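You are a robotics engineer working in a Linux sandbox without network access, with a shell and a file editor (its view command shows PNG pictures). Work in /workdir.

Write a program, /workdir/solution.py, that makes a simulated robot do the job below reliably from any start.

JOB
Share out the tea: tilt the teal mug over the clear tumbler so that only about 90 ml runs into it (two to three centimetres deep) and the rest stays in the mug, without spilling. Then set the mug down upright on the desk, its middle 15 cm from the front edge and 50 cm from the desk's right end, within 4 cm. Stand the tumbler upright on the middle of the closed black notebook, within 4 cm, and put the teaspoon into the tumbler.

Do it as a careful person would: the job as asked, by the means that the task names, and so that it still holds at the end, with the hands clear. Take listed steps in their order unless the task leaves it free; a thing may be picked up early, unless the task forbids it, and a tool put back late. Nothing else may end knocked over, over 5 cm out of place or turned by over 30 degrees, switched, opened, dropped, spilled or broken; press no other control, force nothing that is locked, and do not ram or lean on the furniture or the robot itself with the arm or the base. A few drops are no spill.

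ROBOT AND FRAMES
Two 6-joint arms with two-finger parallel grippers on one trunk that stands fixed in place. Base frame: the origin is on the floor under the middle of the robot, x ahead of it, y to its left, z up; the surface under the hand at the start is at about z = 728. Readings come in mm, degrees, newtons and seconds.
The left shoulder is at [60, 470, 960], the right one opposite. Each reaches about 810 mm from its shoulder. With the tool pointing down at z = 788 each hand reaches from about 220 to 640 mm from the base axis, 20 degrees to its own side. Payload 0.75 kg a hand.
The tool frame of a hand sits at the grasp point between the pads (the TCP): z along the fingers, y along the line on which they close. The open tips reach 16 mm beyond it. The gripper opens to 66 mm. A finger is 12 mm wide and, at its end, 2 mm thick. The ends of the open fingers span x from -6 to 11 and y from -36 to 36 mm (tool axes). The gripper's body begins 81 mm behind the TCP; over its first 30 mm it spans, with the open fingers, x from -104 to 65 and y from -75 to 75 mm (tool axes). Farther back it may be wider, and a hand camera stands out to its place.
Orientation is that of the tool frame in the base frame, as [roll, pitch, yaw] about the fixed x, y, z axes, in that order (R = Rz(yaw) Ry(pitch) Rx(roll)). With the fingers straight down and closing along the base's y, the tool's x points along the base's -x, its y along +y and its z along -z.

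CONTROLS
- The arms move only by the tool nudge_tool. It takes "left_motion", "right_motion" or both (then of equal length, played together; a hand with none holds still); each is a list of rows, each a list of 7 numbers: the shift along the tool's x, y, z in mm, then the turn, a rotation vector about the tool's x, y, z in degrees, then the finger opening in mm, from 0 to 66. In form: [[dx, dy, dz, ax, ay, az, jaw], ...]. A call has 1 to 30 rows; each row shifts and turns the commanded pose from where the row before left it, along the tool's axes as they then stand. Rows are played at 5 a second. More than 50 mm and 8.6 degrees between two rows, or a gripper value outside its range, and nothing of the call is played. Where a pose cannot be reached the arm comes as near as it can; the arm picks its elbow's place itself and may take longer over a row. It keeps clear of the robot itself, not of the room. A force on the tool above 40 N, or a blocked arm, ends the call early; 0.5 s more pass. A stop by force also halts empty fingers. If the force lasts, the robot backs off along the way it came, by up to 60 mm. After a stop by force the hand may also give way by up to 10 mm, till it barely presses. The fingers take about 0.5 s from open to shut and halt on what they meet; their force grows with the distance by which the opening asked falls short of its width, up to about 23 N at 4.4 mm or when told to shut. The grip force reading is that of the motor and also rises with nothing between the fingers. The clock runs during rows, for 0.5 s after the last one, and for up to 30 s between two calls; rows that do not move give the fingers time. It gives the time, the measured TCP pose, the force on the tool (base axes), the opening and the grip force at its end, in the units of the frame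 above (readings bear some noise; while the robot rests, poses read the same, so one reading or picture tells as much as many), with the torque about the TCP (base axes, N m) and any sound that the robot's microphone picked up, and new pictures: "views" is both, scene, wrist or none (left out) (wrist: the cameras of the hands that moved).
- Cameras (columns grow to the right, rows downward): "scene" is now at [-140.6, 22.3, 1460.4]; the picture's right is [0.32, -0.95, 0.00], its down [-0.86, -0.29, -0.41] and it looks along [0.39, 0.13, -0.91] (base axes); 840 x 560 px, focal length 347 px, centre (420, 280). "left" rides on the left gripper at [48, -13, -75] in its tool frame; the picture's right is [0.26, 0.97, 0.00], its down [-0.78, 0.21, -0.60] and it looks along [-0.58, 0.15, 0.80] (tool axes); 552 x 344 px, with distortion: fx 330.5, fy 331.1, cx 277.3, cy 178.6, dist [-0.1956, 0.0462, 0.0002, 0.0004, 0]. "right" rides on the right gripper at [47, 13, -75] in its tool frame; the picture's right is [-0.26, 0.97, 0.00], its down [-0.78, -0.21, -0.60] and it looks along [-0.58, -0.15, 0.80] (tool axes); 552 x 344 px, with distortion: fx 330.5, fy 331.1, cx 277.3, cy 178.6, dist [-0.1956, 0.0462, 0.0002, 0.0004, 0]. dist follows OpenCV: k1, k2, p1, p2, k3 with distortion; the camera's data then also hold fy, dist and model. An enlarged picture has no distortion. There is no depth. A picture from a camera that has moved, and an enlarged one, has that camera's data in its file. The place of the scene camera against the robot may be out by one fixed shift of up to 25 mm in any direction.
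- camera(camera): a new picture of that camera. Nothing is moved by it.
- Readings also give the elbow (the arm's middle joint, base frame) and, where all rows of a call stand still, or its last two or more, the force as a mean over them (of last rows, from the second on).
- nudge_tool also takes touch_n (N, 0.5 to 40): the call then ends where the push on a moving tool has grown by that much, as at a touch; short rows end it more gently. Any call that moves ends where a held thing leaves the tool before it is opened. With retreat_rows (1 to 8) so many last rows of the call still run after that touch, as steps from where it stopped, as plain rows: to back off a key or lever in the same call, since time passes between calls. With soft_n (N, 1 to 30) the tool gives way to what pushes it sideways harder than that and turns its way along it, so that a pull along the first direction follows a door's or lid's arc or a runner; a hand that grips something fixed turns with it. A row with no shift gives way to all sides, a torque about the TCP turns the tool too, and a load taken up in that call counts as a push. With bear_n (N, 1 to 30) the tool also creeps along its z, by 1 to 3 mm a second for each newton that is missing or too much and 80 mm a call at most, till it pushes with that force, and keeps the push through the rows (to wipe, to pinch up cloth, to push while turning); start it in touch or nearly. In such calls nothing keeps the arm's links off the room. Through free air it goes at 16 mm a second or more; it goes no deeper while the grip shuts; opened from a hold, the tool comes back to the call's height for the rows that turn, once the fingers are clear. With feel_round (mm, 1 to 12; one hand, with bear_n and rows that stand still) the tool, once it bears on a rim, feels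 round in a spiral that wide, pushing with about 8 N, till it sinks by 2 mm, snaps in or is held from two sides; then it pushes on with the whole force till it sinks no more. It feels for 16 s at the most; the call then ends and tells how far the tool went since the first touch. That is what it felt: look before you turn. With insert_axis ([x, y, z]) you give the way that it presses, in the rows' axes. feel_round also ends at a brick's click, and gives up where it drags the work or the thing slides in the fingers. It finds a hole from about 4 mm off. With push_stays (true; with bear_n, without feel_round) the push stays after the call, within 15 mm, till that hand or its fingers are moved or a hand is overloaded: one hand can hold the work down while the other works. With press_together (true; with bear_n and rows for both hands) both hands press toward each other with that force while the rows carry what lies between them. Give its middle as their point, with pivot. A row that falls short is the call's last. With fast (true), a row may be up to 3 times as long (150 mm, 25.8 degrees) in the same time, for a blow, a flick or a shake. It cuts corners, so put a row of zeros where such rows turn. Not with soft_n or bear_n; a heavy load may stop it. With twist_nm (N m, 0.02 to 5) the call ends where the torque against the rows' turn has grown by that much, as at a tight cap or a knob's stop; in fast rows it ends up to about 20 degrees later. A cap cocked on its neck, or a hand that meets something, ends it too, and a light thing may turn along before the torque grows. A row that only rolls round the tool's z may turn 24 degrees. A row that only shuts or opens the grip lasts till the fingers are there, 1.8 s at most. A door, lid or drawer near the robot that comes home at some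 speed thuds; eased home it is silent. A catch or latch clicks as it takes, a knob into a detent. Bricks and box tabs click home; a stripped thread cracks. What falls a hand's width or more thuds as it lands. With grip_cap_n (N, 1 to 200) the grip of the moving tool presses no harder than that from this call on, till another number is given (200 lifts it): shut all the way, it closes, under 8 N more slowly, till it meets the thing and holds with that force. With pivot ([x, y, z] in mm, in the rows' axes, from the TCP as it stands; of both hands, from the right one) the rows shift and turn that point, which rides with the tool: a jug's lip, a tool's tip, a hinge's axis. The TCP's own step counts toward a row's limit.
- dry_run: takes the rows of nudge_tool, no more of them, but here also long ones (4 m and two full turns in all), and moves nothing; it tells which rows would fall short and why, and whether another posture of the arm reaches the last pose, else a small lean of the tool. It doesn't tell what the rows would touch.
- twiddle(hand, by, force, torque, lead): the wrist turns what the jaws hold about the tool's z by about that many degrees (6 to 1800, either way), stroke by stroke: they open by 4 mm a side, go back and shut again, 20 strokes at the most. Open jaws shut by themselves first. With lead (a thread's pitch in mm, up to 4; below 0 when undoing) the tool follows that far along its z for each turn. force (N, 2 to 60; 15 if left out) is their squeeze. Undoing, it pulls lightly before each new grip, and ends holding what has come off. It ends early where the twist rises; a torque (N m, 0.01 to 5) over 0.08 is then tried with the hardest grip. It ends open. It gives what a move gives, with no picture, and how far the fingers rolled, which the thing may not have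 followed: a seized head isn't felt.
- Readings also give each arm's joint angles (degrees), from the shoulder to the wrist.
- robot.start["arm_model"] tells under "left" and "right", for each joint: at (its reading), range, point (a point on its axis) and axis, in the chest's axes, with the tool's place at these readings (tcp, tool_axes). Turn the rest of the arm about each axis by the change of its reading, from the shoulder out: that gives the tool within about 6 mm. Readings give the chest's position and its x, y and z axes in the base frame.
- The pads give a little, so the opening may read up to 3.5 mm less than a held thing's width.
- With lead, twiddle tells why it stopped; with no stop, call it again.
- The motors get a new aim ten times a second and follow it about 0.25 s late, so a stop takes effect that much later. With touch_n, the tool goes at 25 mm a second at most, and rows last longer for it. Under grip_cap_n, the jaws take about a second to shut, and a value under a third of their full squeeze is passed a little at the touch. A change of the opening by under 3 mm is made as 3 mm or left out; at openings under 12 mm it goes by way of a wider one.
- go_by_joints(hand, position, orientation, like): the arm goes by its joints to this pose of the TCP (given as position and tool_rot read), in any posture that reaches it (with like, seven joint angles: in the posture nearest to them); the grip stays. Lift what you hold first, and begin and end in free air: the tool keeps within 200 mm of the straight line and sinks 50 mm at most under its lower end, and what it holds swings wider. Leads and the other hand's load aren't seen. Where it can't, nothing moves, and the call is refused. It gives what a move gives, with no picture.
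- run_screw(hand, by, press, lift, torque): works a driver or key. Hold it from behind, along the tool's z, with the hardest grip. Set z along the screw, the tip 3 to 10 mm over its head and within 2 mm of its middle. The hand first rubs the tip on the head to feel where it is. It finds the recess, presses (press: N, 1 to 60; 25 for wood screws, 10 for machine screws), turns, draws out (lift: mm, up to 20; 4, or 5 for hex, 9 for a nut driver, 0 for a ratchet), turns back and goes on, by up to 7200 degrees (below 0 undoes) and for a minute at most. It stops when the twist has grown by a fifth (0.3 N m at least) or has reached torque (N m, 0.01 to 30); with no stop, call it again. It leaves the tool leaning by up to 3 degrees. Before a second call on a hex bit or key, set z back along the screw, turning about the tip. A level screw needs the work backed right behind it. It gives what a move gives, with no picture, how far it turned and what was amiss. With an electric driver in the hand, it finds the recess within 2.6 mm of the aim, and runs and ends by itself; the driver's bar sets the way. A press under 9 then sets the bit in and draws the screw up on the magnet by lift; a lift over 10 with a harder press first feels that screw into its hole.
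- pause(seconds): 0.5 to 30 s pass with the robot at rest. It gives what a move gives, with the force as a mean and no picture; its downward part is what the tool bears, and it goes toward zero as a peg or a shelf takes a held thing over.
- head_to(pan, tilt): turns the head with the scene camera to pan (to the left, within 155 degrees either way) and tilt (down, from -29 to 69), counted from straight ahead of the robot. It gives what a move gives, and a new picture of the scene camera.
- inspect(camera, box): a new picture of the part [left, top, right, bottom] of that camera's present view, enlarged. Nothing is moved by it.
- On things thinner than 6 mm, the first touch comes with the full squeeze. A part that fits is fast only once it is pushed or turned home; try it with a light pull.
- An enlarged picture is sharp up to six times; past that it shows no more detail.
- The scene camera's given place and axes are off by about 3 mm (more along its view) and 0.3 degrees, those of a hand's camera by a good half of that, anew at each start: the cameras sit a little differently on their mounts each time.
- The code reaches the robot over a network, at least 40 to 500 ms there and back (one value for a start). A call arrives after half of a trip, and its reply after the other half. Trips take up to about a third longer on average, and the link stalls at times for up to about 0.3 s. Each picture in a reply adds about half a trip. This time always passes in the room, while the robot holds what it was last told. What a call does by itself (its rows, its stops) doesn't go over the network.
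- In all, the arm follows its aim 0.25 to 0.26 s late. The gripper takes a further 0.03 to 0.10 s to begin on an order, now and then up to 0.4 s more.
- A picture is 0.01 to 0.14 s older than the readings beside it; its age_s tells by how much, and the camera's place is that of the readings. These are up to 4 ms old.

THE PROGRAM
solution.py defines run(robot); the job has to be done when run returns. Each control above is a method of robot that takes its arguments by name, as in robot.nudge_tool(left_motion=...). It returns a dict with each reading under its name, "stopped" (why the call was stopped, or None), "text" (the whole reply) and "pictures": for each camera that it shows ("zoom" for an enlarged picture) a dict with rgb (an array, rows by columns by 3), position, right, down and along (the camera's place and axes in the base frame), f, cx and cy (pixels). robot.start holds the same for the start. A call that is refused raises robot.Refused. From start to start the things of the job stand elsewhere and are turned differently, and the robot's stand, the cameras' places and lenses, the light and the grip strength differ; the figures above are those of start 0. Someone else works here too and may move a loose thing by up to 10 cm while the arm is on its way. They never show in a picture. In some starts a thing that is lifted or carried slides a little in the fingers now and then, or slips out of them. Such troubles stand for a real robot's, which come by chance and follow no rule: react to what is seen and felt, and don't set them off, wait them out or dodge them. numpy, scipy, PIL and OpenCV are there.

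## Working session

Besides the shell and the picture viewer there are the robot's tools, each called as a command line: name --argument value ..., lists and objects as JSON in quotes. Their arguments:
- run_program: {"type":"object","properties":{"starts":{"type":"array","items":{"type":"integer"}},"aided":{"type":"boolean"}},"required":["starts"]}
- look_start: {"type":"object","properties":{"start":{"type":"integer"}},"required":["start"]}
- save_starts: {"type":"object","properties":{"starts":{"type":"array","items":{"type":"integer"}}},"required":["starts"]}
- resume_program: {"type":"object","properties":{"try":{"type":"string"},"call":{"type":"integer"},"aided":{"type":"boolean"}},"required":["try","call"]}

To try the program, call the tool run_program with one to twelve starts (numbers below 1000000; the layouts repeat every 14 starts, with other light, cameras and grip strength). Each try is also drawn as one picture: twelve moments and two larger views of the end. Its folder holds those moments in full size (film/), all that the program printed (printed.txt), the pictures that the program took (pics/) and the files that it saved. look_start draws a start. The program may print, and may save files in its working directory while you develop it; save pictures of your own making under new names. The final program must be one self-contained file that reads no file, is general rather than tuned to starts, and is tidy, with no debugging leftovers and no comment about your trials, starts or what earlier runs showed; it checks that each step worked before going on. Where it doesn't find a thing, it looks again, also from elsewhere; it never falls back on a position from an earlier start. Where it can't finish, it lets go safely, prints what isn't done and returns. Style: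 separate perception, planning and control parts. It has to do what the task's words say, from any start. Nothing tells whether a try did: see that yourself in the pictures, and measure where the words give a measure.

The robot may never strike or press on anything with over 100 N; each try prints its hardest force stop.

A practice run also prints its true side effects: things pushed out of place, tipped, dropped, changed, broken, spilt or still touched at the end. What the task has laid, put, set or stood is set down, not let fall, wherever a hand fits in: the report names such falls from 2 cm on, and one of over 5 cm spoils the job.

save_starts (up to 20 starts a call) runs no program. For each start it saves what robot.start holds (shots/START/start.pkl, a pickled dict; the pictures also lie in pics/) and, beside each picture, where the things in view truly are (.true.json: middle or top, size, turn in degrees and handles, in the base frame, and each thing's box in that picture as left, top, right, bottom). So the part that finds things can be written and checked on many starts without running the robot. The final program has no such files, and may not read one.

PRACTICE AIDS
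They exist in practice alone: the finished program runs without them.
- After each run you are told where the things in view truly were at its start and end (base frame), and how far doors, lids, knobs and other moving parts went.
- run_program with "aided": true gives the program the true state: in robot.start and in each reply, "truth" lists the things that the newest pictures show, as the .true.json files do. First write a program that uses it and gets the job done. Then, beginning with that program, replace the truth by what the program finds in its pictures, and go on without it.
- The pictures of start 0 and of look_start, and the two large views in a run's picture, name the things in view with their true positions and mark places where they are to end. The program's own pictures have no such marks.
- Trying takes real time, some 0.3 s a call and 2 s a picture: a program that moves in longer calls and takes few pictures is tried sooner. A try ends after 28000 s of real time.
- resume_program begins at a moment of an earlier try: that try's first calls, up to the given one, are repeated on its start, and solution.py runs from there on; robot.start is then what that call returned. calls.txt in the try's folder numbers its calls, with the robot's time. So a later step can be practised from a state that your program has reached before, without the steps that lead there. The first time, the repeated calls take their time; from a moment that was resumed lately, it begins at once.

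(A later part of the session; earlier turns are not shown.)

View /workdir/runs/023_start107/film.png

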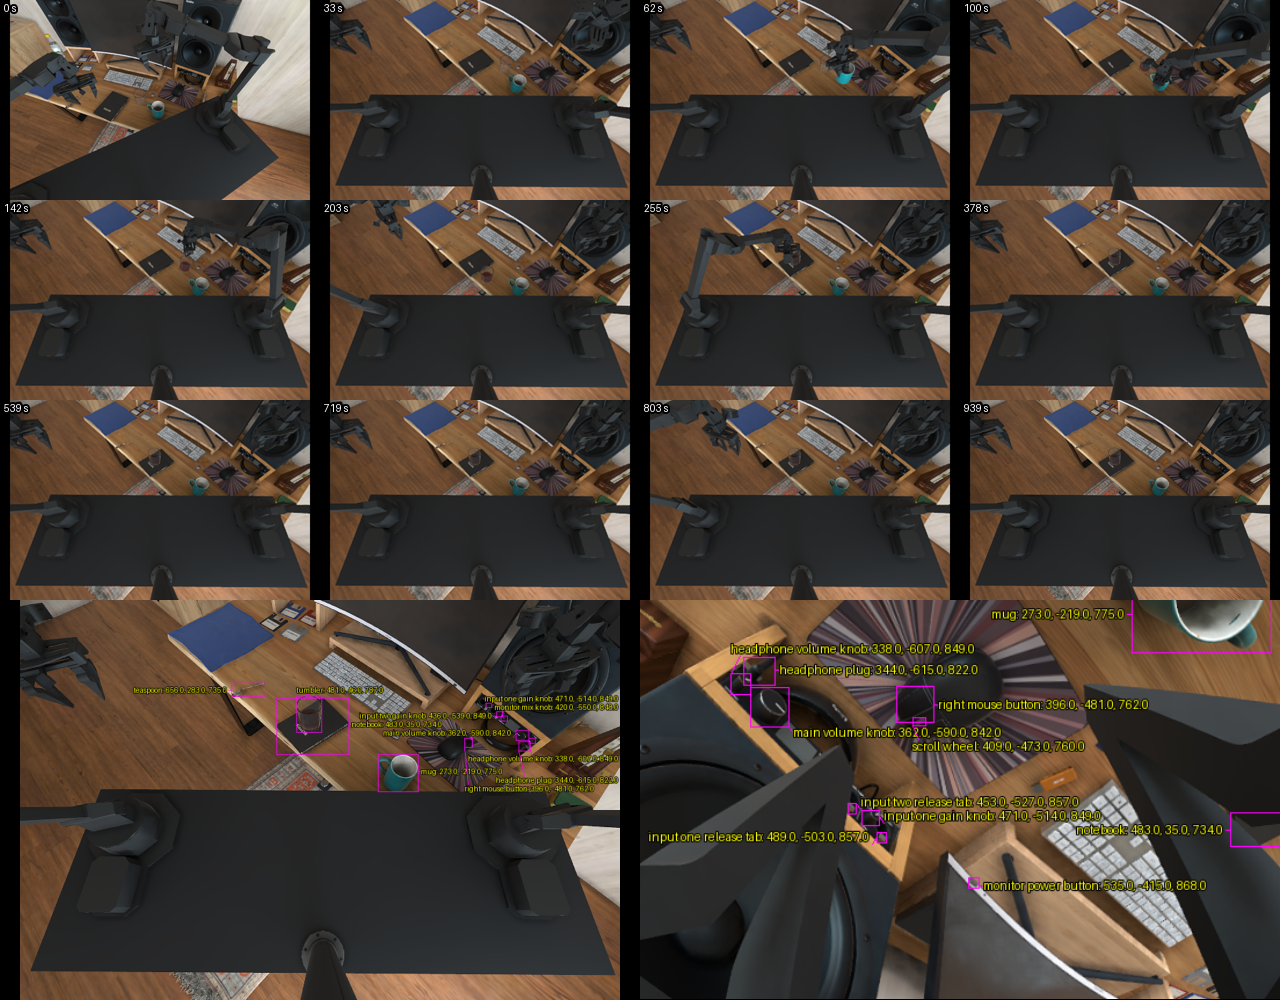

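```bash
cd /workdir/dev; cat src/d_plan.py; tail -20 src/a_head.py | head -0
```

```text
# ======================================================================================
# Planning: the arms' kinematics and free room
# ======================================================================================

SHOULDERS = {"left": np.array([60.0, 470.0, 960.0]), "right": np.array([60.0, -470.0, 960.0])}
UPPER_ARM, FOREARM, WRIST_TO_TCP, ELBOW_SET = 305.9, 300.0, 200.0, 11.3
JOINT_LOW = np.array([-170.0, -100.0, 18.0, -172.0, -102.0, -172.0])
JOINT_HIGH = np.array([170.0, 67.0, 165.0, 172.0, 122.0, 172.0])
STRETCHED = 48.0  # with the elbow straighter than this, the joints' friction alone reads as a force that stops the arm
HAND_BODY = np.array([*product((-104, -60, -20, 20, 65), (-75, -25, 25, 75), (-81, -111)),
                      *product((-45, 45), (-45, 45), (-160, -220))], float)
FINGER = np.array([[0, 0, 16], [12, 0, 16], [5, 50, -20], [0, 110, -10], [-8, 0, -65], [-8, 70, -65]], float)
FINGERS = np.array([*product([0], (-22, 22), (16, -20)), *product((-15, 15), (-40, 40), [-55])], float)
HOVER = 85.0  # a hand comes down to a thing from at least this far above
FREE_DEPTH = 420.0  # the monitor and the speakers stand farther from the desk's front edge


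def about_z(degrees):
    c, s = np.cos(np.radians(degrees)), np.sin(np.radians(degrees))
    return np.array([[c, -s, 0], [s, c, 0], [0, 0, 1]])


def about_y(degrees):
    c, s = np.cos(np.radians(degrees)), np.sin(np.radians(degrees))
    return np.array([[c, 0, s], [0, 1, 0], [-s, 0, c]])


def compose(a, b):
    return Pose(a.position + a.axes @ b.position, a.axes @ b.axes)


def invert(pose):
    return Pose(-pose.axes.T @ pose.position, pose.axes.T)


def moved(pose, shift):
    return Pose(pose.position + shift, pose.axes)


def angle_between(a, b):
    return np.linalg.norm(turn_vector(b.axes @ a.axes.T))


def wrist_of(tool):
    return tool.position - WRIST_TO_TCP * tool.axes[:, 2]


def tool_pose(side, joints):
    base = about_z(joints[0])
    upper, fore = base @ about_y(joints[1] + ELBOW_SET), base @ about_y(joints[1] + joints[2])
    axes = fore @ about_z(joints[3]) @ about_y(joints[4]) @ about_z(joints[5])
    return Pose(SHOULDERS[side] + UPPER_ARM * upper[:, 2] + FOREARM * fore[:, 2] + WRIST_TO_TCP * axes[:, 2], axes)


def joints_for(side, tool, near=(0, 0, 0, 0, 90, 0)):
    """The posture for a tool pose that is nearest to another, or None where there is none."""
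    wrist = wrist_of(tool) - SHOULDERS[side]
    span = np.linalg.norm(wrist)
    bend = (span ** 2 - UPPER_ARM ** 2 - FOREARM ** 2) / (2 * UPPER_ARM * FOREARM)
    if abs(bend) >= 1:
        return None
    raised = np.arccos((UPPER_ARM ** 2 + span ** 2 - FOREARM ** 2) / (2 * UPPER_ARM * span))
    shoulder, elbow = np.degrees([np.arccos(wrist[2] / span) - raised, np.arccos(bend)])
    arm = [bearing(wrist), shoulder - ELBOW_SET, elbow + ELBOW_SET]
    m = (about_z(arm[0]) @ about_y(arm[1] + arm[2])).T @ tool.axes
    roll, pitch, spin = bearing(m[:, 2]), tilt_of(m[:, 2]), bearing(m[2] * [-1, 1, 1])
    joints = min(np.r_[arm, roll, pitch, spin], np.r_[arm, wrap(roll + 180), -pitch, wrap(spin + 180)],
                 key=lambda q: abs(wrap(q[3] - near[3])) + abs(q[4] - near[4]))
    return joints if (joints > JOINT_LOW).all() and (joints < JOINT_HIGH).all() else None


def strain(joints):
    """Grows from 0 as a posture nears a joint's end, the straight wrist or the stretched elbow."""
    room = np.minimum(joints - JOINT_LOW, JOINT_HIGH - joints) / [20, 10, 15, 20, 15, 15]
    stretch = max(STRETCHED + 20 - joints[2], 0) / 20
    return float((np.maximum(1 - np.r_[room, abs(joints[4]) / 25], 0) ** 2).sum() + stretch ** 2)


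class Room:
    """What a hand has to keep clear of: the desk, the platform, the desk's back and the vessels."""

    def __init__(self, front=None, vessels=()):
        self.front = front
        self.posts = [(vessel.rim, MUG_RADIUS) for vessel in vessels]
        self.posts += [(v.rim + (HANDLE_REACH - 16) * heading(v.handle) - 8 * UP, 16.0)
                       for v in vessels if v.handle is not None]

    def distance(self, points):
        """The least distance from these points to anything but the desk's top."""
        x, y, z = points.T
        distances = [np.max([x - PLATFORM_FRONT, np.abs(y) - PLATFORM_SIDE, z - PLATFORM_TOP], 0)]
        distances += [np.maximum(np.hypot(x - top[0], y - top[1]) - radius, z - top[2]) for top, radius in self.posts]
        if self.front is not None:
            distances.append(FREE_DEPTH + (points - self.front.point) @ heading(self.front.outward))
        return float(np.min(distances))

    def clearance(self, tool, fingers=True):
        body = tool.position + HAND_BODY @ tool.axes.T
        tips = tool.position + FINGERS @ tool.axes.T
        headroom = body[:, 2].min() - DESK - NOTEBOOK_THICKNESS
        return min(self.distance(np.vstack([body, tips]) if fingers else body), headroom)

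    def crowding(self, tool, fingers=True):
        """Grows from 0 as the hand comes near something; endless where it would touch."""
        clearance = self.clearance(tool, fingers)
        return np.inf if clearance < 2 else max(1 - clearance / 35, 0) ** 2


def track(side, tools, joints):
    """The postures that follow these tool poses on from a posture, or None."""
    path = [joints]
    for tool in tools:
        joints = joints_for(side, tool, joints)
        if joints is None or np.abs(joints - path[-1]).max() > 40:
            return None
        path.append(joints)


def straight(side, joints, target):
    start = tool_pose(side, joints)
    shift, twist = target.position - start.position, turn_vector(target.axes @ start.axes.T)
    tools = (Pose(start.position + t * shift, turn(t * twist) @ start.axes) for t in np.linspace(0, 1, 13)[1:])
    return track(side, tools, joints)


def swing(side, joints, target, room):
    """A way from posture to posture for the empty hand, arched as high as it needs to be."""
    t = np.linspace(0, 1, 25)[:, None]
    paths = [joints + t * (target - joints) - arch * np.sin(np.pi * t) * [0, 1, 0, 0, 0, 0] for arch in (0, 6, 12, 20)]
    clearances = [min(room.clearance(tool_pose(side, q)) for q in path[1:-1]) for path in paths]
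    return paths[int(np.argmax(np.minimum(clearances, 35)))]


def carry(side, joints, grip, target):
    """A way on which a held thing turns about the vertical and tilts as little and as late as it can."""
    start = compose(tool_pose(side, joints), invert(grip))
    first, last = bearing(start.axes[:, 0]), bearing(target.axes[:, 0])
    leaning = about_z(-first) @ start.axes
    tilting = turn_vector(about_z(-last) @ target.axes @ leaning.T)
    spin = wrap(last - first)
    lateness = (2, 1, 0.6) if tilt_of(target.axes[:, 2]) > tilt_of(start.axes[:, 2]) else (0.6, 1, 2)
    for angle, power in product((spin, spin - np.copysign(360, spin)), lateness):
        poses = (Pose(start.position + t * (target.position - start.position),
                      about_z(first + t * angle) @ turn(t ** power * tilting) @ leaning)
                 for t in np.linspace(0, 1, 31)[1:])
        path = track(side, (compose(pose, grip) for pose in poses), joints)
        if path is not None and max(map(strain, path)) < max(strain(path[0]), strain(path[-1])) + 0.5:
            return path
    return None


def cheapest(options):
    """The feasible ones of (cost, choice) pairs, the cheapest first."""
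    return sorted((option for option in options if np.isfinite(option[0])), key=lambda option: option[0])


def posture_cost(side, tool, room, rise, fingers=True):
    """How awkward it is to come down to a tool pose, and to leave it again by a rise."""
    high, low = joints_for(side, moved(tool, max(rise, HOVER) * UP)), joints_for(side, tool)
    if high is None or low is None or np.abs(high - low).max() > 60:
        return np.inf
    return max(strain(high), strain(low)) + room.crowding(tool, fingers)


# ======================================================================================
# Planning: grips, the pour and the places
# ======================================================================================
# A vessel's frame lies at the middle of its rim, with z along its axis and x toward the
# fingers. The spoon's frame lies under its middle, with x toward the bowl. A grip is the
# tool's pose in the frame of what it holds.

Grasp = namedtuple("Grasp", "side frame grip")
DEEPEST_BITE, CARRY_GAP = 46.0, 30.0
SPOON_BITE = -35.0
MUG_RISE, TUMBLER_RISE, SPOON_RISE = TUMBLER_HEIGHT + CARRY_GAP, 56.0, 110.0


def upright(position, facing):
    return Pose(np.asarray(position, float), about_z(facing))


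def lifted(grasp, rise):
    """The posture with the thing grasped and raised."""
    return joints_for(grasp.side, moved(compose(grasp.frame, grasp.grip), rise * UP))


def dry_bite(freeboard):
    """How deep the finger tips go into a vessel and stay out of its tea."""
    return min(freeboard - 7, DEEPEST_BITE)


def rim_grip(bite, lean, flip):
    """One finger inside the wall and one outside, the hand leaning along the rim, the wedge of the pad centred."""
    axes = about_z(90 * flip - 180) @ about_y(180 + lean)
    depth = bite - max(abs(lean) - FINGER_TAPER, 0) / 2
    edges = np.r_[0, depth * np.tan(np.radians([lean - FINGER_TAPER, lean + FINGER_TAPER]))]
    tip = np.array([MUG_RADIUS - 2, flip * (edges.min() + edges.max()) / 2, -depth])
    return Pose(tip - axes @ [FINGER_MIDDLE, 0, FINGER_TIP], axes)


def grip_of(vessel, tool):
    """The grip with which a tool at this pose holds this vessel."""
    closing = tool.axes[:, 1] * np.sign(tool.axes[:, 1] @ (tool.position - vessel.rim))
    across = unit(np.cross(vessel.axis, closing))
    return compose(invert(Pose(vessel.rim, np.stack([np.cross(across, vessel.axis), across, vessel.axis], 1))), tool)


def rim_grasps(vessel, bite, room, rise):
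    """The ways to take a vessel by its rim, the easiest first. Fingers that lean beyond their taper twist it askew."""
    beside_handle = np.array([-110, -90, -70, 70, 90, 110])
    facings = np.arange(0, 360, 15) if vessel.handle is None else vessel.handle + beside_handle
    options = []
    for side, flip, lean, facing in product(SHOULDERS, (1, -1), (0, -12, 12, -24, 24), facings):
        grasp = Grasp(side, upright(vessel.rim, facing), rim_grip(bite, lean, flip))
        in_view = flip == (1 if side == "right" else -1)
        cost = posture_cost(side, compose(grasp.frame, grasp.grip), room, rise)
        cost += (lean / (48 if lean > 0 else 36)) ** 2 + 2.5 * (abs(lean) > FINGER_TAPER) + 0.05 * (not in_view)
        options.append((cost, grasp))
    return cheapest(options)


def set_down_way(side, joints, grip, spots, room, rise):
    """Cost, frame and way for standing a held vessel at one of some frames, coming from a rise above."""
    start = bearing(compose(tool_pose(side, joints), invert(grip)).axes[:, 0])
    options = cheapest((cost + posture_cost(side, compose(frame, grip), room, rise)
                        + 0.1 * abs(wrap(bearing(frame.axes[:, 0]) - start)) / 90, frame) for cost, frame in spots)
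    for cost, frame in options[:6]:
        way = carry(side, joints, grip, moved(frame, rise * UP))
        if way is not None and straight(side, way[-1], compose(frame, grip)) is not None:
            return cost, frame, way
    return None


def mug_spots(goal, handle_offset, room):
    """Frames that put the mug, handle included, on its goal or as near to it as there is room."""
    shifts = [np.zeros(3), *(length * heading(way) for length in (20, 60) for way in range(0, 360, 45))]
    spots = []
    for facing, shift in product(np.arange(0, 360, 20), shifts):
        handle = heading(facing + handle_offset)
        rim = at_height(goal, DESK + MUG_HEIGHT) - (HANDLE_REACH - MUG_RADIUS) / 4 * handle + shift
        outline = np.vstack([circle(rim, UP, MUG_RADIUS, 12)[0], rim + HANDLE_REACH * handle]) - 50 * UP
        free = room.distance(outline)
        if free > 10:
            spots.append((np.linalg.norm(shift) / 20 + max(1 - free / 50, 0), upright(rim, facing)))
    return sorted(spots, key=lambda spot: spot[0])[:40]


def any_facing(places):
    return [(cost, upright(place, facing)) for cost, place in places for facing in range(0, 360, 15)]


def relay_place(notebook, front):
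    """Where the tumbler stands firm within reach of both hands: well on the notebook, or well off it on the desk."""
    places = np.array([*product(range(250, 460, 10), range(-120, 121, 10), [DESK])])
    along, across, _ = np.abs((places - notebook.centre) @ about_z(notebook.yaw)).T
    beside = np.maximum(along - NOTEBOOK_LENGTH / 2, across - NOTEBOOK_WIDTH / 2)
    inland = (front.point - places) @ heading(front.outward)
    margin = np.maximum(-beside - 4, np.minimum(beside, inland) - 20) - TUMBLER_FOOT
    reach = np.max([np.linalg.norm((places - shoulder)[:, :2], axis=1) for shoulder in SHOULDERS.values()], 0)
    best = np.where(margin > 0, reach - 2 * np.minimum(margin, 12), np.inf).argmin()
    return places[best] + (TUMBLER_HEIGHT + NOTEBOOK_THICKNESS * (beside[best] < 0)) * UP


def tumbler_spots(tumbler, notebook, front):
    """Frames that put the tumbler on the notebook's middle or, if one hand cannot, where the other takes it on."""
    middle, relay = notebook.centre + TUMBLER_HEIGHT * UP, relay_place(notebook, front)
    nearer = [(0.4, middle + 12 * heading(bearing(shoulder - middle))) for shoulder in SHOULDERS.values()]
    return any_facing([(0.0, middle), *nearer] + [(1.0, relay)] * (gap(relay, tumbler.rim) > 40))


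def transfer_grasps(vessel, bite, spots, room, rise):
    """The grasps with which one hand takes a vessel to one of some frames, the best first."""
    places, plans = {}, []
    for cost, grasp in rim_grasps(vessel, bite, room, rise):
        kind = (grasp.side, grasp.grip.axes.round(2).tobytes())
        if kind not in places:
            places[kind] = min((extra + posture_cost(grasp.side, compose(frame, grasp.grip), room, rise)
                                for extra, frame in spots), default=np.inf)
        plans.append((cost + places[kind], grasp))
    return [grasp for _, grasp in cheapest(plans)[:10]
            if set_down_way(grasp.side, lifted(grasp, rise), grasp.grip, spots, room, rise)]


def mug_holds(tilt):
    """How much tea stays in the mug at a tilt."""
    x = (np.arange(100) + 0.5) / 50 * MUG_BORE - MUG_BORE
    depth = np.maximum(MUG_DEPTH - (MUG_BORE - x) * np.tan(np.radians(tilt)), 0)
    return float((2 * np.sqrt(MUG_BORE ** 2 - x ** 2) * depth).mean() * 2 * MUG_BORE / 1000)


def tilt_holding(volume):
    tilts = np.arange(89.0, 9.0, -1.0)
    return float(np.interp(volume, [mug_holds(tilt) for tilt in tilts], tilts))


def pour_frame(tumbler, facing, tilt, rise=0.0):
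    """The mug's frame with its lip over the tumbler and its side just clear of the glass."""
    height = max(35 / np.tan(np.radians(tilt)) + 13, 24) + rise
    axes = about_z(facing) @ about_y(-tilt)
    return Pose(tumbler.rim + 4 * heading(facing) + height * UP + MUG_RADIUS * axes[:, 0], axes)


def ready_frame(tumbler, facing, tilt):
    """Like pour_frame, but with all of the mug above the glass."""
    frame = pour_frame(tumbler, facing, tilt)
    lowest = frame.position - MUG_RADIUS * frame.axes[:, 0] - MUG_HEIGHT * frame.axes[:, 2]
    return moved(frame, (tumbler.rim[2] + CARRY_GAP - lowest[2]) * UP)


def pour_tilts(start, end):
    """The tilt row by row: briskly past the first drops, a short hold, and quickly back."""
    forth = np.linspace(start, end, int(np.ceil((end - start) / 2.3)) + 1)[1:]
    return np.r_[forth, [end] * 5, np.linspace(end, start - 4, 7)[1:]]


def pour_way(side, joints, grip, tumbler, tilt, room, eye):
    """The side from which the held mug best pours, seen side-on from the eye, and the way there."""
    sight = bearing(tumbler.rim - eye)
    options = []
    for facing in np.arange(0, 360, 10):
        frames = [ready_frame(tumbler, facing, tilt)]
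        frames += [pour_frame(tumbler, facing, steeper) for steeper in np.linspace(tilt + 8, 92, 12)]
        tools = [compose(frame, grip) for frame in frames]
        first = joints_for(side, tools[0])
        path = None if first is None else track(side, tools, first)
        if path is not None:
            hurry = np.abs(np.diff(path[2:], axis=0)).max() / 20
            end_on = np.cos(np.radians(facing - sight)) ** 2
            cost = max(map(strain, path)) + max(map(room.crowding, tools)) + hurry + end_on
            options.append((cost, (facing, frames[0], first)))
    for cost, (facing, frame, first) in cheapest(options)[:4]:
        way = carry(side, joints, grip, frame)
        if way is not None and np.abs(way[-1] - first).max() < 1:
            return cost, facing, way
    return None


def pour_grasps(mug, bite, tumbler, goal, tilt, room, eye):
    """The grasps with which one hand takes the mug, pours from it and reaches its goal, the best first."""
    sides = [side for side, shoulder in SHOULDERS.items() if gap(goal, shoulder) < 620]
    options = []
    for cost, grasp in [option for option in rim_grasps(mug, bite, room, MUG_RISE) if option[1].side in sides][:36]:
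        way = pour_way(grasp.side, lifted(grasp, MUG_RISE), grasp.grip, tumbler, tilt, room, eye)
        if way:
            options.append((cost + way[0], grasp))
    return [grasp for _, grasp in cheapest(options)]


def spoon_grip(lean):
    """The finger tips on the desk at either edge of the handle, pointing toward the bowl by a lean."""
    axes = about_y(180 - lean)
    corner = 12 * max(np.sin(np.radians(lean)), 0)
    return Pose(np.array([SPOON_BITE, 0, corner]) - FINGER_TIP * axes[:, 2], axes)


def spoon_frame(tumbler, facing, slope):
    """The spoon's frame where it stands in the tumbler, its bowl's tip just above the floor."""
    axes = about_z(facing) @ about_y(slope)
    tip = tumbler.rim + (3 - TUMBLER_DEPTH) * UP + 0.55 * (90 - slope) * heading(facing)
    return Pose(tip - axes @ [SPOON_LENGTH / 2, 0, 8], axes)


def spoon_entry(tumbler, facing, slope):
    """The spoon's frame with the bowl's tip above the middle of the tumbler."""
    axes = spoon_frame(tumbler, facing, slope).axes
    return Pose(tumbler.rim + CARRY_GAP * UP - axes @ [SPOON_LENGTH / 2 - 8, 0, 8], axes)


def spoon_way(side, joints, grip, tumbler, room, eye):
    """Cost, facing, slope and way for bringing the held spoon over the tumbler, in sight of the eye."""
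    sight = bearing(tumbler.rim - eye)
    options = []
    for facing, slope in product(np.arange(0, 360, 15), (60, 68, 76)):
        high, low = (compose(frame(tumbler, facing, slope), grip) for frame in (spoon_entry, spoon_frame))
        first = joints_for(side, high)
        path = None if first is None else straight(side, first, low)
        if path is not None:
            hiding = 3 * max(-np.cos(np.radians(facing - sight)), 0)
            cost = max(map(strain, path)) + room.crowding(low, False) + hiding + (76 - slope) / 80
            options.append((cost, (facing, slope)))
    for cost, (facing, slope) in cheapest(options)[:12]:
        way = carry(side, joints, grip, spoon_entry(tumbler, facing, slope))
        if way is not None and straight(side, way[-1], compose(spoon_frame(tumbler, facing, slope), grip)) is not None:
            return cost, facing, slope, way
    return None


def spoon_grasps(spoon, tumbler, room, eye):
    """The grasps with which one hand takes the spoon and stands it in the tumbler, the best first."""
    grasps, options = [], []
    for side, lean, askew in product(SHOULDERS, (20, 10, 0, -10, -20, -30), (0, -7, 7, -14, 14)):
        grasp = Grasp(side, upright(spoon.centre, spoon.yaw + askew), spoon_grip(lean))
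        cost = posture_cost(side, compose(grasp.frame, grasp.grip), room, SPOON_RISE)
        grasps.append((cost + abs(10 - lean) / 100 + (askew / 14) ** 2, grasp))
    for cost, grasp in cheapest(grasps)[:12]:
        way = spoon_way(grasp.side, lifted(grasp, SPOON_RISE), grasp.grip, tumbler, room, eye)
        if way:
            options.append((cost + way[0], grasp))
    return [grasp for _, grasp in cheapest(options)]


def looking_tool(side, camera, facing, room):
    """A posture with the fingers down and the hand's camera near a place, looking about this way."""
    tools = (Pose(camera - 75 * UP + 48 * heading(way), about_z(way) @ about_y(180))
             for way in facing + np.array([0, -20, 20, -40, 40]))
    postures = (joints_for(side, tool) for tool in tools if room.clearance(tool) > 20)
    return next((joints for joints in postures if joints is not None and strain(joints) < 0.5), None)
```

```bash
cd /workdir/runs/023_start107; ls pics | grep png | tr '\n' ' '; echo; grep -n "" calls.txt | sed -n 150,200p | cut -c1-200
```

```text
000_left.png 000_right.png 000_scene.png 004_scene.png 005_zoom.png 006_zoom.png 007_zoom.png 008_scene.png 009_scene.png 013_right.png 014_zoom.png 018_zoom.png 019_zoom.png 021_zoom.png 022_zoom.png 023_zoom.png 026_right.png 028_right.png 031_right.png 036_right.png 039_right.png 040_zoom.png 041_zoom.png 044_zoom.png 046_zoom.png 047_zoom.png 048_right.png 052_right.png 053_zoom.png 057_right.png 059_right.png 061_zoom.png 080_zoom.png 081_zoom.png 082_zoom.png 083_zoom.png 087_right.png 090_right.png 092_right.png 099_zoom.png 127_zoom.png 128_zoom.png 129_zoom.png 130_zoom.png 135_left.png 138_left.png 140_left.png 148_zoom.png 175_zoom.png 176_zoom.png 177_zoom.png 178_zoom.png 179_zoom.png 180_zoom.png 184_left.png 186_left.png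 202_zoom.png 203_zoom.png 204_zoom.png 205_zoom.png 206_zoom.png 207_zoom.png 209_zoom.png 210_zoom.png 211_zoom.png 213_zoom.png 214_zoom.png 215_zoom.png 216_zoom.png 218_left.png 222_right.png 225_left.png 229_right.png 231_zoom.png 233_zoom.png 234_zoom.png 235_zoom.png 236_zoom.png 237_zoom.png 238_zoom.png 239_zoom.png 241_zoom.png 242_zoom.png 243_zoom.png 244_zoom.png 245_zoom.png 246_zoom.png 247_zoom.png 249_zoom.png 250_zoom.png 251_zoom.png 253_zoom.png 254_zoom.png 255_zoom.png 256_zoom.png 257_zoom.png 259_left.png 263_right.png 266_left.png 270_right.png 272_zoom.png 273_zoom.png 274_zoom.png 275_zoom.png 276_zoom.png 277_zoom.png 278_zoom.png 279_zoom.png 281_zoom.png 282_zoom.png 283_zoom.png 284_zoom.png 285_zoom.png 286_zoom.png 287_zoom.png 288_zoom.png 289_zoom.png 290_zoom.png 292_zoom.png 293_zoom.png 294_zoom.png 295_zoom.png 297_left.png 300_right.png 303_left.png 307_right.png 309_zoom.png 310_zoom.png 311_zoom.png 312_zoom.png 313_zoom.png 314_zoom.png 315_zoom.png 316_zoom.png 318_zoom.png 319_zoom.png 320_zoom.png 321_zoom.png 322_zoom.png 323_zoom.png 324_zoom.png 325_zoom.png 326_zoom.png 327_zoom.png 328_zoom.png 329_zoom.png 330_zoom.png 331_zoom.png 334_left.png 337_right.png 339_zoom.png 340_zoom.png 341_zoom.png 342_zoom.png 343_zoom.png 344_zoom.png 345_zoom.png 346_zoom.png 347_zoom.png 349_zoom.png 350_zoom.png 351_zoom.png 352_zoom.png 353_zoom.png 354_zoom.png 355_zoom.png 356_zoom.png 357_zoom.png 358_zoom.png 359_zoom.png 360_zoom.png 361_zoom.png 362_zoom.png 364_left.png 368_right.png 371_left.png 374_right.png 376_zoom.png 
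150:150 291.8 s inspect
151:151 297.1 s nudge_tool
152:152 301.8 s nudge_tool
153:153 302.0 s camera
154:154 305.1 s nudge_tool
155:155 305.4 s camera
156:156 307.3 s nudge_tool
157:157 308.5 s nudge_tool
158:158 309.7 s nudge_tool
159:159 311.0 s nudge_tool
160:160 312.3 s nudge_tool
161:161 313.5 s nudge_tool
162:162 314.7 s nudge_tool
163:163 315.9 s nudge_tool
164:164 317.6 s nudge_tool
165:165 319.2 s nudge_tool
166:166 323.9 s nudge_tool
167:167 328.5 s nudge_tool
168:168 333.1 s nudge_tool
169:169 333.4 s inspect
170:170 333.9 s inspect
171:171 334.6 s inspect
172:172 335.4 s inspect
173:173 339.7 s inspect
174:174 349.0 s inspect
175:175 358.4 s inspect
176:176 367.1 s inspect
177:177 377.5 s inspect
178:178 378.0 s inspect
179:179 378.5 s inspect
180:180 379.3 s inspect
181:181 380.2 s inspect
182:182 386.3 s nudge_tool
183:183 386.6 s camera
184:184 390.2 s nudge_tool
185:185 404.8 s nudge_tool
186:186 405.1 s camera
187:187 409.3 s nudge_tool
188:188 422.5 s nudge_tool
189:189 422.9 s camera
190:190 426.3 s nudge_tool
191:191 438.0 s nudge_tool
192:192 438.3 s camera
193:193 442.1 s nudge_tool
194:194 450.1 s inspect
195:195 450.6 s inspect
196:196 451.1 s inspect
197:197 451.8 s inspect
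198:198 452.6 s inspect
199:199 457.5 s inspect
200:200 466.7 s inspect
```

```bash
cd /workdir/dev; cat src/c_things.py
```

```text
# ======================================================================================
# Perception: the things
# ======================================================================================

Vessel = namedtuple("Vessel", "rim axis handle", defaults=(UP, None))
Flat = namedtuple("Flat", "centre yaw")
Edge = namedtuple("Edge", "point outward")


def camera_shift(view, guess=(0, 0, 0), spread=(25, 25, 25)):
    """How far the head camera lies from its given place, by the edges of the robot's platform."""
    def outline(shift):
        front = np.linspace([PLATFORM_FRONT, -520, PLATFORM_TOP], [PLATFORM_FRONT, 520, PLATFORM_TOP], 60)
        contours = [Contour(front - shift, heading(0), -view.red)]
        for sign in (-1, 1):
            side = np.linspace([-160, 0, 0], [160, 0, 0], 50) + [0, sign * PLATFORM_SIDE, PLATFORM_TOP]
            contours.append(Contour(side - shift, heading(90 * sign), -view.red))
        return contours

    fit = fit_outline(view, outline, guess, spread, [45, 25, 12, 6, 3], contrast=0.2)
    return fit.params if fit.quality > 0.4 else None


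def mug_outline(view, rim, axis, count=90):
    """The white rim, the two sides and the rounded foot of the mug."""
    toward = view.position - rim
    above = toward @ axis
    toward = toward - above * axis
    nearness = min(MUG_RADIUS / np.linalg.norm(toward), 0.99)
    toward = unit(toward)
    across = np.cross(axis, toward)
    contours = [Contour(*circle(rim - 0.3 * axis, axis, MUG_RADIUS - 0.4, count), view.white)]
    for sign in (-1, 1):
        outward = nearness * toward + sign * np.sqrt(1 - nearness ** 2) * across
        side = rim + MUG_RADIUS * outward - np.linspace(8, MUG_HEIGHT - 10, 25)[:, None] * axis
        contours.append(Contour(side, outward, view.teal))
    arc = np.linspace(-1, 1, 40)
    arc = arc * np.arccos(nearness) if above > -MUG_HEIGHT else np.pi + arc * np.arccos(-nearness)
    outward = np.cos(arc)[:, None] * toward + np.sin(arc)[:, None] * across
    rounding = 8.0
    foot = rim - (MUG_HEIGHT - rounding) * axis + (MUG_RADIUS - rounding) * outward
    return contours + [Contour(foot, outward - axis, view.teal, pad=rounding)]


def teal_blobs(view, z):
    """Places at height z of the teal patches that may belong to the mug, the largest first."""
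    _, g, b = np.moveaxis(view.rgb, -1, 0)
    mask = (view.teal > 0.25) & (g > 0.75 * b) & (b > 0.6 * g) & (g > 40)
    _, _, stats, centres = cv2.connectedComponentsWithStats(mask.astype(np.uint8))
    places = view.on_plane(centres[1:], z)
    areas = stats[1:, cv2.CC_STAT_AREA] / view.scale(places) ** 2
    return [places[i] for i in np.argsort(-areas) if 200 < areas[i] < 20000 and np.linalg.norm(places[i, :2]) < 1000]


def rim_places(view, image, centre, size, ridge):
    """Places around a centre where a rim shows, as a dark ridge or a bright edge, the best first."""
    margin = int(TUMBLER_RADIUS) + 5
    values, seen, points = view.top_view(image, centre, np.add(size, 2 * margin), 1.0)
    values = np.where(seen, values, np.nan)
    rows, columns = np.subtract(values.shape, 2 * margin)

    def shifted(offset):
        row, column = margin + offset[:2].round().astype(int)
        return values[row:row + rows, column:column + columns]

    score = np.zeros((rows, columns), np.float32)
    for outward in heading(np.arange(0, 360, 6)):
        inner, middle, outer = (shifted(outward * (TUMBLER_RADIUS + d)) for d in (-3, 0, 3))
        response = np.minimum(inner, outer) - middle if ridge else (inner - outer) / 3
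        score += np.nan_to_num(np.clip(response, -0.03, 0.15))
    places = []
    for _ in range(3):
        row, column = np.unravel_index(score.argmax(), score.shape)
        places.append(points[margin + row, margin + column])
        cv2.circle(score, (int(column), int(row)), 8, -9, -1)
    return places


def find_mug(view, near):
    """The mug standing on the desk near a place."""
    rim = at_height(near, DESK + MUG_HEIGHT)
    fit = best_fit(fit_outline(view, lambda p: mug_outline(view, p, UP), place, [20, 20, 1], [12, 8, 4, 2, 2])
                   for place in rim_places(view, view.red, rim, (150, 150), ridge=False))
    if fit.quality < 0.55:
        return None
    rim = at_height(fit.params, rim[2])
    return Vessel(rim, UP, handle_bearing(view, rim))


def find_held_mug(view, guess):
    """The mug in the air, near a guess of its pose."""
    sway = turn_onto(UP, guess.axis)

    def pose(p):
        return guess.rim + p[:3], turn(sway @ [p[3], p[4], 0]) @ guess.axis

    fit = best_fit(fit_outline(view, lambda p: mug_outline(view, *pose(p)), [*offset, 0, 0, 0], [20, 20, 15, 8, 8],
                               [15, 12, 8, 4, 2, 2]) for offset in ((0, 0), (15, 0), (-15, 0), (0, 15), (0, -15)))
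    return Vessel(*pose(fit.params)) if fit.quality > 0.45 else None


def handle_bearing(view, rim):
    """The way the handle points, from the teal that shows beside the mug's body."""
    body = view.silhouette(np.vstack([circle(rim + z * UP, UP, MUG_RADIUS + 2)[0] for z in (1, 6 - MUG_HEIGHT)]))
    evidence = ((view.teal > 0.12) - np.float32(0.4)) * (body == 0)
    evidence = cv2.GaussianBlur(evidence, (0, 0), 2 * view.scale(rim))
    arc = np.radians(np.linspace(-80, 80, 40))
    radii, drops = MUG_RADIUS + (HANDLE_REACH - 5 - MUG_RADIUS) * np.cos(arc), 44 + 30 * np.sin(arc)
    bearings = np.arange(-180, 180, 3.0)
    handles = rim + radii[None, :, None] * heading(bearings)[:, None] - drops[None, :, None] * UP
    return float(bearings[sample(evidence, view.project(handles)).sum(1).argmax()])


def glass_rim(view, rim, axis):
    return [Contour(*circle(rim, axis, TUMBLER_RADIUS), view.light, ridge=2.0)]


def white_rim(view, rim, axis):
    return [Contour(*circle(rim, axis, MUG_RADIUS), view.red)]


def tea_below_rim(view, rim, bore, drops):
    """How far below a rim the tea stands, from where it meets the far wall."""
    outward = heading(bearing(rim - view.position) + np.linspace(-35, 35, 30))
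    fit = best_fit(fit_outline(view, lambda p: [Contour(rim - p[0] * UP + bore * outward, outward, -view.light)],
                               [drop], [20], [6, 3, 2], contrast=0.15) for drop in drops)
    return float(fit.params[0]) if fit.quality > 0.6 else None


def tea_in_mug(view, mug):
    rim = fit_outline(view, lambda p: mug_outline(view, p, UP), mug.rim, [10, 10, 10], [3, 2, 2]).params
    drop = tea_below_rim(view, rim, MUG_BORE, range(20, 80, 10))
    return None if drop is None else MUG_SECTION * (MUG_DEPTH - drop)


def tea_in_tumbler(view, tumbler):
    drop = tea_below_rim(view, tumbler.rim, TUMBLER_BORE, range(30, 80, 8))
    return None if drop is None else TUMBLER_SECTION * (TUMBLER_DEPTH - drop)


def find_tumbler(view, near, size, tea, least=0.4):
    """The tumbler with so much tea in it, on the desk in an area around a place, if at least this share of it shows."""
    rim = at_height(near, DESK + TUMBLER_HEIGHT)
    drop = TUMBLER_DEPTH - tea / TUMBLER_SECTION

    def outline(p):
        far = heading(bearing(p - view.position) + np.linspace(-80, 80, 45))
        return glass_rim(view, p, UP) + [Contour(p - drop * UP + TUMBLER_BORE * far, far, -view.light)] * (tea > 0)

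    fit = best_fit(fit_outline(view, outline, place, [10, 10, 1], [3, 2, 2], contrast=0.06)
                   for place in rim_places(view, view.light, rim, size, ridge=True))
    return Vessel(at_height(fit.params, rim[2])) if fit.quality > least else None


def find_tumbler_on(view, notebook):
    """The tumbler on the black cover, where its rim is faint but its sides and the foot of its tea shine."""
    top = notebook.centre[2] + TUMBLER_HEIGHT

    def outline(p):
        rim = at_height(p, top)
        toward = bearing(view.position - rim)
        contours = glass_rim(view, rim, UP)
        for outward in heading(toward + np.array([-86, 86])):
            side = np.linspace(TUMBLER_RADIUS * outward - 25 * UP, TUMBLER_FOOT * outward - 75 * UP, 25)
            contours.append(Contour(rim + side, outward, view.red))
        front = heading(toward + np.linspace(-45, 45, 30))
        foot = rim - TUMBLER_DEPTH * UP + (TUMBLER_BORE + 1) * front
        return contours + [Contour(foot, front - UP, view.red)]

    steps = np.arange(-84, 85, 14)
    fit = best_fit(fit_outline(view, outline, notebook.centre[:2] + offset, [15, 15], [9, 4, 2, 2], contrast=0.06)
                   for offset in product(steps, steps))
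    return Vessel(at_height(fit.params, top)) if fit.quality > 0.45 else None


def find_rim(view, guess, outline, reach):
    """A vessel's rim as a hand's camera sees it, within reach of a guess."""
    sway = turn_onto(UP, guess.axis)

    def pose(p):
        return guess.rim + p[:3], turn(sway @ [p[3], p[4], 0]) @ guess.axis

    steps = np.arange(-(reach // 10), reach // 10 + 1) * 10
    fit = best_fit(fit_outline(view, lambda p: outline(view, *pose(p)), [*sway @ [a, b, 0], 0, 0], [15, 15, 10, 3, 3],
                               [8, 4, 2, 2], contrast=0.08) for a, b in product(steps, steps))
    return Vessel(*pose(fit.params), guess.handle) if fit.quality > 0.45 else None


def find_gripped_mug(view, gripped, tool):
    """The mug as the camera of the hand that holds it sees it; it may have slid and swung since it was gripped."""
    def pose(p):
        swing = turn(tool.axes @ [p[3], p[4], 0])
        rim = gripped.rim + tool.axes @ [p[0], p[1], 0] - p[2] * gripped.axis
        return tool.position + swing @ (rim - tool.position), swing @ gripped.axis

    bite = (gripped.rim - tool.position) @ gripped.axis + FINGER_TIP
    fits = [fit_outline(view, lambda p: mug_outline(view, *pose(p), count=240), [shift, 0, slide, 0, swing],
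                        [4, 1.5, 10, 1.5, 6], [6, 4, 2, 2], contrast=0.08, in_view=0.2)
            for shift, slide, swing in product((-6, 0, 6), np.arange(0, bite, 8), (0, -14, 14))]
    fit = best_fit(fit._replace(quality=fit.quality * (fit.params[2] < bite + 3)) for fit in fits)
    return Vessel(*pose(fit.params)) if fit.quality > 0.5 else None


def template_grid(half, step, yaw):
    """Coordinates along and across a thing with this yaw, for the cells of a template."""
    x, y = np.meshgrid(*[np.arange(-int(half / step), int(half / step) + 1) * step] * 2, indexing="ij")
    c, s, _ = heading(yaw)
    return c * x + s * y, c * y - s * x


def best_match(scorer, yaws, points):
    """Score, place and yaw of the best cell that a scorer gives over all yaws."""
    matches = []
    for yaw in yaws:
        score = scorer(yaw)
        matches.append((float(score.max()), points[np.unravel_index(score.argmax(), score.shape)], float(yaw)))
    return max(matches, key=lambda match: match[0])


def find_notebook(view, near, size, least=0.42):
    """The black notebook, within an area around a place, if at least this share of it shows."""
    top, step = DESK + NOTEBOOK_THICKNESS, 4.0
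    rgb, seen, points = view.top_view(view.rgb, at_height(near, top), np.add(size, 280), step)
    brightness = rgb.max(-1)
    dark = (1 - 2 * ramp(brightness / np.median(brightness[seen]), 0.45, 0.7)) * seen

    def scorer(yaw):
        along, across = template_grid(160, step, yaw)
        beyond = np.maximum(np.abs(along) - NOTEBOOK_LENGTH / 2, np.abs(across) - NOTEBOOK_WIDTH / 2)
        return np.minimum(correlate(dark, beyond < -2), correlate(-dark, (beyond > 4) & (beyond < 20)) + 0.2)

    score, centre, yaw = best_match(scorer, range(0, 180, 4), points)

    def outline(p):
        contours = []
        for quarter in range(4):
            depth, width = (NOTEBOOK_LENGTH, NOTEBOOK_WIDTH)[::-1 if quarter % 2 else 1]
            outward, along = heading(p[2] + 90 * quarter), heading(p[2] + 90 * quarter + 90)
            side = at_height(p, top) + outward * depth / 2 + np.linspace(-0.45, 0.45, 30)[:, None] * width * along
            contours.append(Contour(side, outward, -view.red))
        return contours

    fit = fit_outline(view, outline, [*centre[:2], yaw], [8, 8, 4], [12, 8, 6])
    return Flat(at_height(fit.params, top), fit.params[2]) if score > least else None


def spoon_shape(along):
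    """Half width and height of the spoon at distances from its middle toward the bowl."""
    handle = np.interp(along, [-70, -67, -62, -45, 0, 18, 26], [0, 3.5, 4.5, 4.3, 2.8, 2.2, 3.5], left=-9, right=-9)
    bowl = 14.3 * np.sqrt(np.maximum(1 - ((along - 47) / 23) ** 2, 0))
    height = np.interp(along, [-70, -50, -20, 10, 25, 70], [2, 3, 8, 13, 11, 8])
    return np.where(along > SPOON_LENGTH / 2, -9, np.where(along > 24, np.maximum(bowl, handle), handle)), height


def find_spoon(view, near, size, yaws=range(0, 360, 5)):
    """The teaspoon on the desk, within an area around a place; its yaw points to the bowl."""
    step = 1.5
    warmth, seen, points = view.top_view(view.warmth, at_height(near, DESK + 7), np.add(size, 170), step)
    wood = np.percentile(warmth[seen], 70) if seen.any() else 0
    if wood < 0.05:
        return None
    metal = ramp(1 - warmth / wood, 0.15, 0.55)
    metal, bare = np.where(seen, metal, 0.45), np.where(seen, 1 - metal, 0.65)

    def scorer(yaw):
        along, across = template_grid(86, step, yaw)
        beside = np.abs(across) - spoon_shape(along)[0]
        score = 1.0
        for part in (along < 22, along > 26):
            margins = [correlate(bare, part & (beside > 4) & (beside < 11) & (sign * across > 0)) for sign in (-1, 1)]
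            score = score * np.maximum(correlate(metal, part & (beside < 0.5)) + np.minimum(*margins) - 1, 0)
        return np.sqrt(score)

    score, centre, yaw = best_match(scorer, yaws, points)

    def outline(p):
        along = np.r_[np.linspace(-69, 22, 40), 47 - 22.8 * np.cos(np.linspace(0.3, np.pi, 30))]
        half_width, height = spoon_shape(along)
        spine = p[:3] + along[:, None] * heading(p[3]) + height[:, None] * UP
        sides = [spine + half_width[:, None] * heading(p[3] + side) for side in (-90, 90)]
        return [Contour(points, points - spine, -view.warmth) for points in sides]

    fit = fit_outline(view, outline, [*centre[:2], DESK, yaw], [6, 6, 2, 4], [5, 3, 2, 2], contrast=0.1 * wood)
    return Flat(at_height(fit.params, DESK), fit.params[3]) if score > 0.3 and fit.quality > 0.4 else None


def changes(view, before, centre, size, centre_before=None):
    """Where a picture differs from an earlier one, on a level grid of millimetres; and the grid's points."""
    now, seen, points = view.top_view(view.rgb, centre, size, 1.0)
    then, seen_then, _ = before.top_view(before.rgb, centre if centre_before is None else centre_before, size, 1.0)
    ratio = np.log((now + 15) / (then + 15))
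    ratio -= np.median(ratio[seen & seen_then], 0)
    return ramp(np.abs(ratio).max(-1), 0.25, 0.5) * (seen & seen_then), points


def find_held_spoon(view, before, frame):
    """The level shift of the held teaspoon's bowl from where a frame puts it, by a picture taken without it."""
    along = np.linspace(0, SPOON_LENGTH / 2, 50)
    half_width, height = spoon_shape(along)
    bowl = frame.position + frame.axes @ [47, 0, 8]
    template = np.zeros((141, 141), np.uint8)
    for x, radius, z in zip(along, half_width, height):
        section = frame.position + np.array([[x, -radius, z], [x, radius, z], [x, 0, z - 0.5 * radius]]) @ frame.axes.T
        cells = view.on_plane(view.project(section), bowl[2]) - bowl + 70
        cv2.fillConvexPoly(template, cells[:, 1::-1].round().astype(np.int32), 1)
    template = cv2.morphologyEx(template, cv2.MORPH_CLOSE, np.ones((3, 3)))
    beside = cv2.distanceTransform(1 - template, cv2.DIST_L2, 3)
    changed, points = changes(view, before, bowl, (220, 220))
    score = (correlate(changed, template) - correlate(changed, (beside > 3) & (beside < 9)))[70:-70, 70:-70]
    return points[70:-70, 70:-70][np.unravel_index(score.argmax(), score.shape)] - bowl if score.max() > 0.3 else None


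def spoon_shows_in(view, tumbler, before, tumbler_before):
    """Whether something has come to stand in the tumbler's tea since an earlier picture."""
    surface, surface_before = (vessel.rim - 0.55 * TUMBLER_HEIGHT * UP for vessel in (tumbler, tumbler_before))
    changed, points = changes(view, before, surface, (120, 120), surface_before)
    inside = np.linalg.norm(points - surface, axis=-1) < TUMBLER_BORE - 3
    return cv2.erode(changed, np.ones((2, 2)))[inside].sum() > 30


def bare_wood(view, near, size, step):
    """The desk top around a place, seen from above: its colours and where it is bare."""
    rgb, seen, _ = view.top_view(view.rgb, at_height(near, DESK), size, step)
    warmth = (rgb[..., 0] - rgb[..., 2]) / (rgb[..., 0] + rgb[..., 2] + 40)
    wood = seen & (warmth > 0.6 * np.percentile(np.r_[0, warmth[seen]], 80))
    return rgb, cv2.erode(wood.astype(np.uint8), np.ones((9, 9))) > 0


def wood_grain(view, near):
    """The bearing of the desk's grain, which runs along it, taken toward the robot's right."""
    rgb, wood = bare_wood(view, near, (400, 700), 1.5)
    dx, dy = np.gradient(cv2.GaussianBlur(np.log(rgb.sum(-1) + 30), (0, 0), 1.5))
    slopes = (dx + 1j * dy)[wood]
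    return float(np.degrees(np.angle((slopes ** 2 / (np.abs(slopes) ** 2 + 1e-5)).sum())) / 2 - 90)


def edge_lengths(view, centre, size, outward, desk_colour, beyond):
    """For lines square to a bearing: over how many millimetres each has the desk on its inside only."""
    step, band = 2.0, 5
    rgb, seen, points = view.top_view(view.rgb, centre, size, step, outward)
    colour = np.log(rgb + 12) - np.log(desk_colour + 12)
    unlit = cv2.dilate((~seen | (rgb.max(-1) < 0.38 * desk_colour[0])).astype(np.uint8), np.ones((band, 1))) > 0
    tint = np.linalg.norm(colour - colour.mean(-1, keepdims=True), axis=-1)
    desk = ramp(tint, 0.24, 0.14) * ramp(colour.mean(-1), -0.45, -0.25) * ~unlit
    desk = ramp(cv2.blur(desk, (7, band)), 0.5, 0.9)
    colour, lasting = cv2.blur(colour, (3, band)), 1.0
    for rows in range(band + 1, band + 2 + int(beyond / step), band):
        change = ramp(np.linalg.norm(colour - np.roll(colour, -rows, 0), axis=-1), 0.15, 0.4)
        lasting = np.minimum(lasting, change * (1 - 0.8 * np.roll(desk, -rows, 0)))
    lengths = step * (desk * lasting * ~np.roll(unlit, -band - 1, 0)).sum(1)
    return lengths[:-rows], points[:-rows, points.shape[1] // 2] + (band + 1) / 2 * step * heading(outward)


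def find_edge(view, inside, centre, size, outward, beyond):
    """The desk's edge that faces about this bearing: the first clear one in an area around a centre."""
    rgb, wood = bare_wood(view, inside, (250, 400), 2.0)
    if wood.sum() < 300:
        return None
    scans = [(*edge_lengths(view, at_height(centre, DESK), size, angle, np.median(rgb[wood], 0), beyond), angle)
             for angle in outward + np.arange(-6, 7)]
    longest = max(lengths.max() for lengths, _, _ in scans)
    if longest < 70:
        return None
    lines = [(lengths[i], i, points[i], angle) for lengths, points, angle in scans
             for i in np.flatnonzero(lengths > 0.55 * longest)]
    first = min(line[1] for line in lines)
    _, _, point, angle = max((line for line in lines if line[1] < first + 20), key=lambda line: line[0])
    return Edge(point, angle)


def aim_by_landmark(view, pivot, seen_at, true_place):
    """Turns a hand's camera about the wrist so that a landmark shows at its true place."""
    correction = turn_onto(unit(seen_at - pivot), unit(true_place - pivot))
    view.position = true_place + correction @ (view.position - seen_at)
    view.axes = view.axes @ correction.T
```

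```bash
cd /workdir/runs/023_start107; python -c "
from PIL import Image
ims=[Image.open('pics/'+n).convert('RGB') for n in ['179_zoom.png','184_left.png','186_left.png','206_zoom.png']]
W=Image.new('RGB',(1400,900))
for i,im in enumerate(ims):
    im.thumbnail((700,450)) if im.width>700 else None
    W.paste(im,((i%2)*700,(i//2)*450))
W.save('/tmp/a.png')"; sed -n 140,165p calls.txt; head -c 1500 printed.txt
```

```text
140 257.8 s nudge_tool
141 260.6 s nudge_tool
142 262.3 s nudge_tool
143 268.8 s nudge_tool
144 275.2 s nudge_tool
145 275.6 s inspect
146 276.1 s inspect
147 276.8 s inspect
148 277.8 s inspect
149 282.2 s inspect
150 291.8 s inspect
151 297.1 s nudge_tool
152 301.8 s nudge_tool
153 302.0 s camera
154 305.1 s nudge_tool
155 305.4 s camera
156 307.3 s nudge_tool
157 308.5 s nudge_tool
158 309.7 s nudge_tool
159 311.0 s nudge_tool
160 312.3 s nudge_tool
161 313.5 s nudge_tool
162 314.7 s nudge_tool
163 315.9 s nudge_tool
164 317.6 s nudge_tool
165 319.2 s nudge_tool
The tumbler holds 90 ml.
While putting the teaspoon into the tumbler: the fingers closed to 2 mm on the teaspoon.
While putting the teaspoon into the tumbler: no hand can move the teaspoon as it needs to.
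While putting the teaspoon into the tumbler: no hand can move the teaspoon as it needs to.
While putting the teaspoon into the tumbler: no hand can move the teaspoon as it needs to.
While putting the teaspoon into the tumbler: no hand can move the teaspoon as it needs to.
While putting the teaspoon into the tumbler: the teaspoon is not to be found.
While putting the teaspoon into the tumbler: no hand can move the teaspoon as it needs to.
While putting the teaspoon into the tumbler: no hand can move the teaspoon as it needs to.
While putting the teaspoon into the tumbler: the teaspoon is not to be found.
While putting the teaspoon into the tumbler: no hand can move the teaspoon as it needs to.
While putting the teaspoon into the tumbler: no hand can move the teaspoon as it needs to.
While putting the teaspoon into the tumbler: no hand can move the teaspoon as it needs to.
While putting the teaspoon into the tumbler: no hand can move the teaspoon as it needs to.
While putting the teaspoon into the tumbler: no hand can move the teaspoon as it needs to.
While putting the teaspoon into the tumbler: no hand can move the teaspoon as it needs to.
Not done: putting the teaspoon into the tumbler
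```

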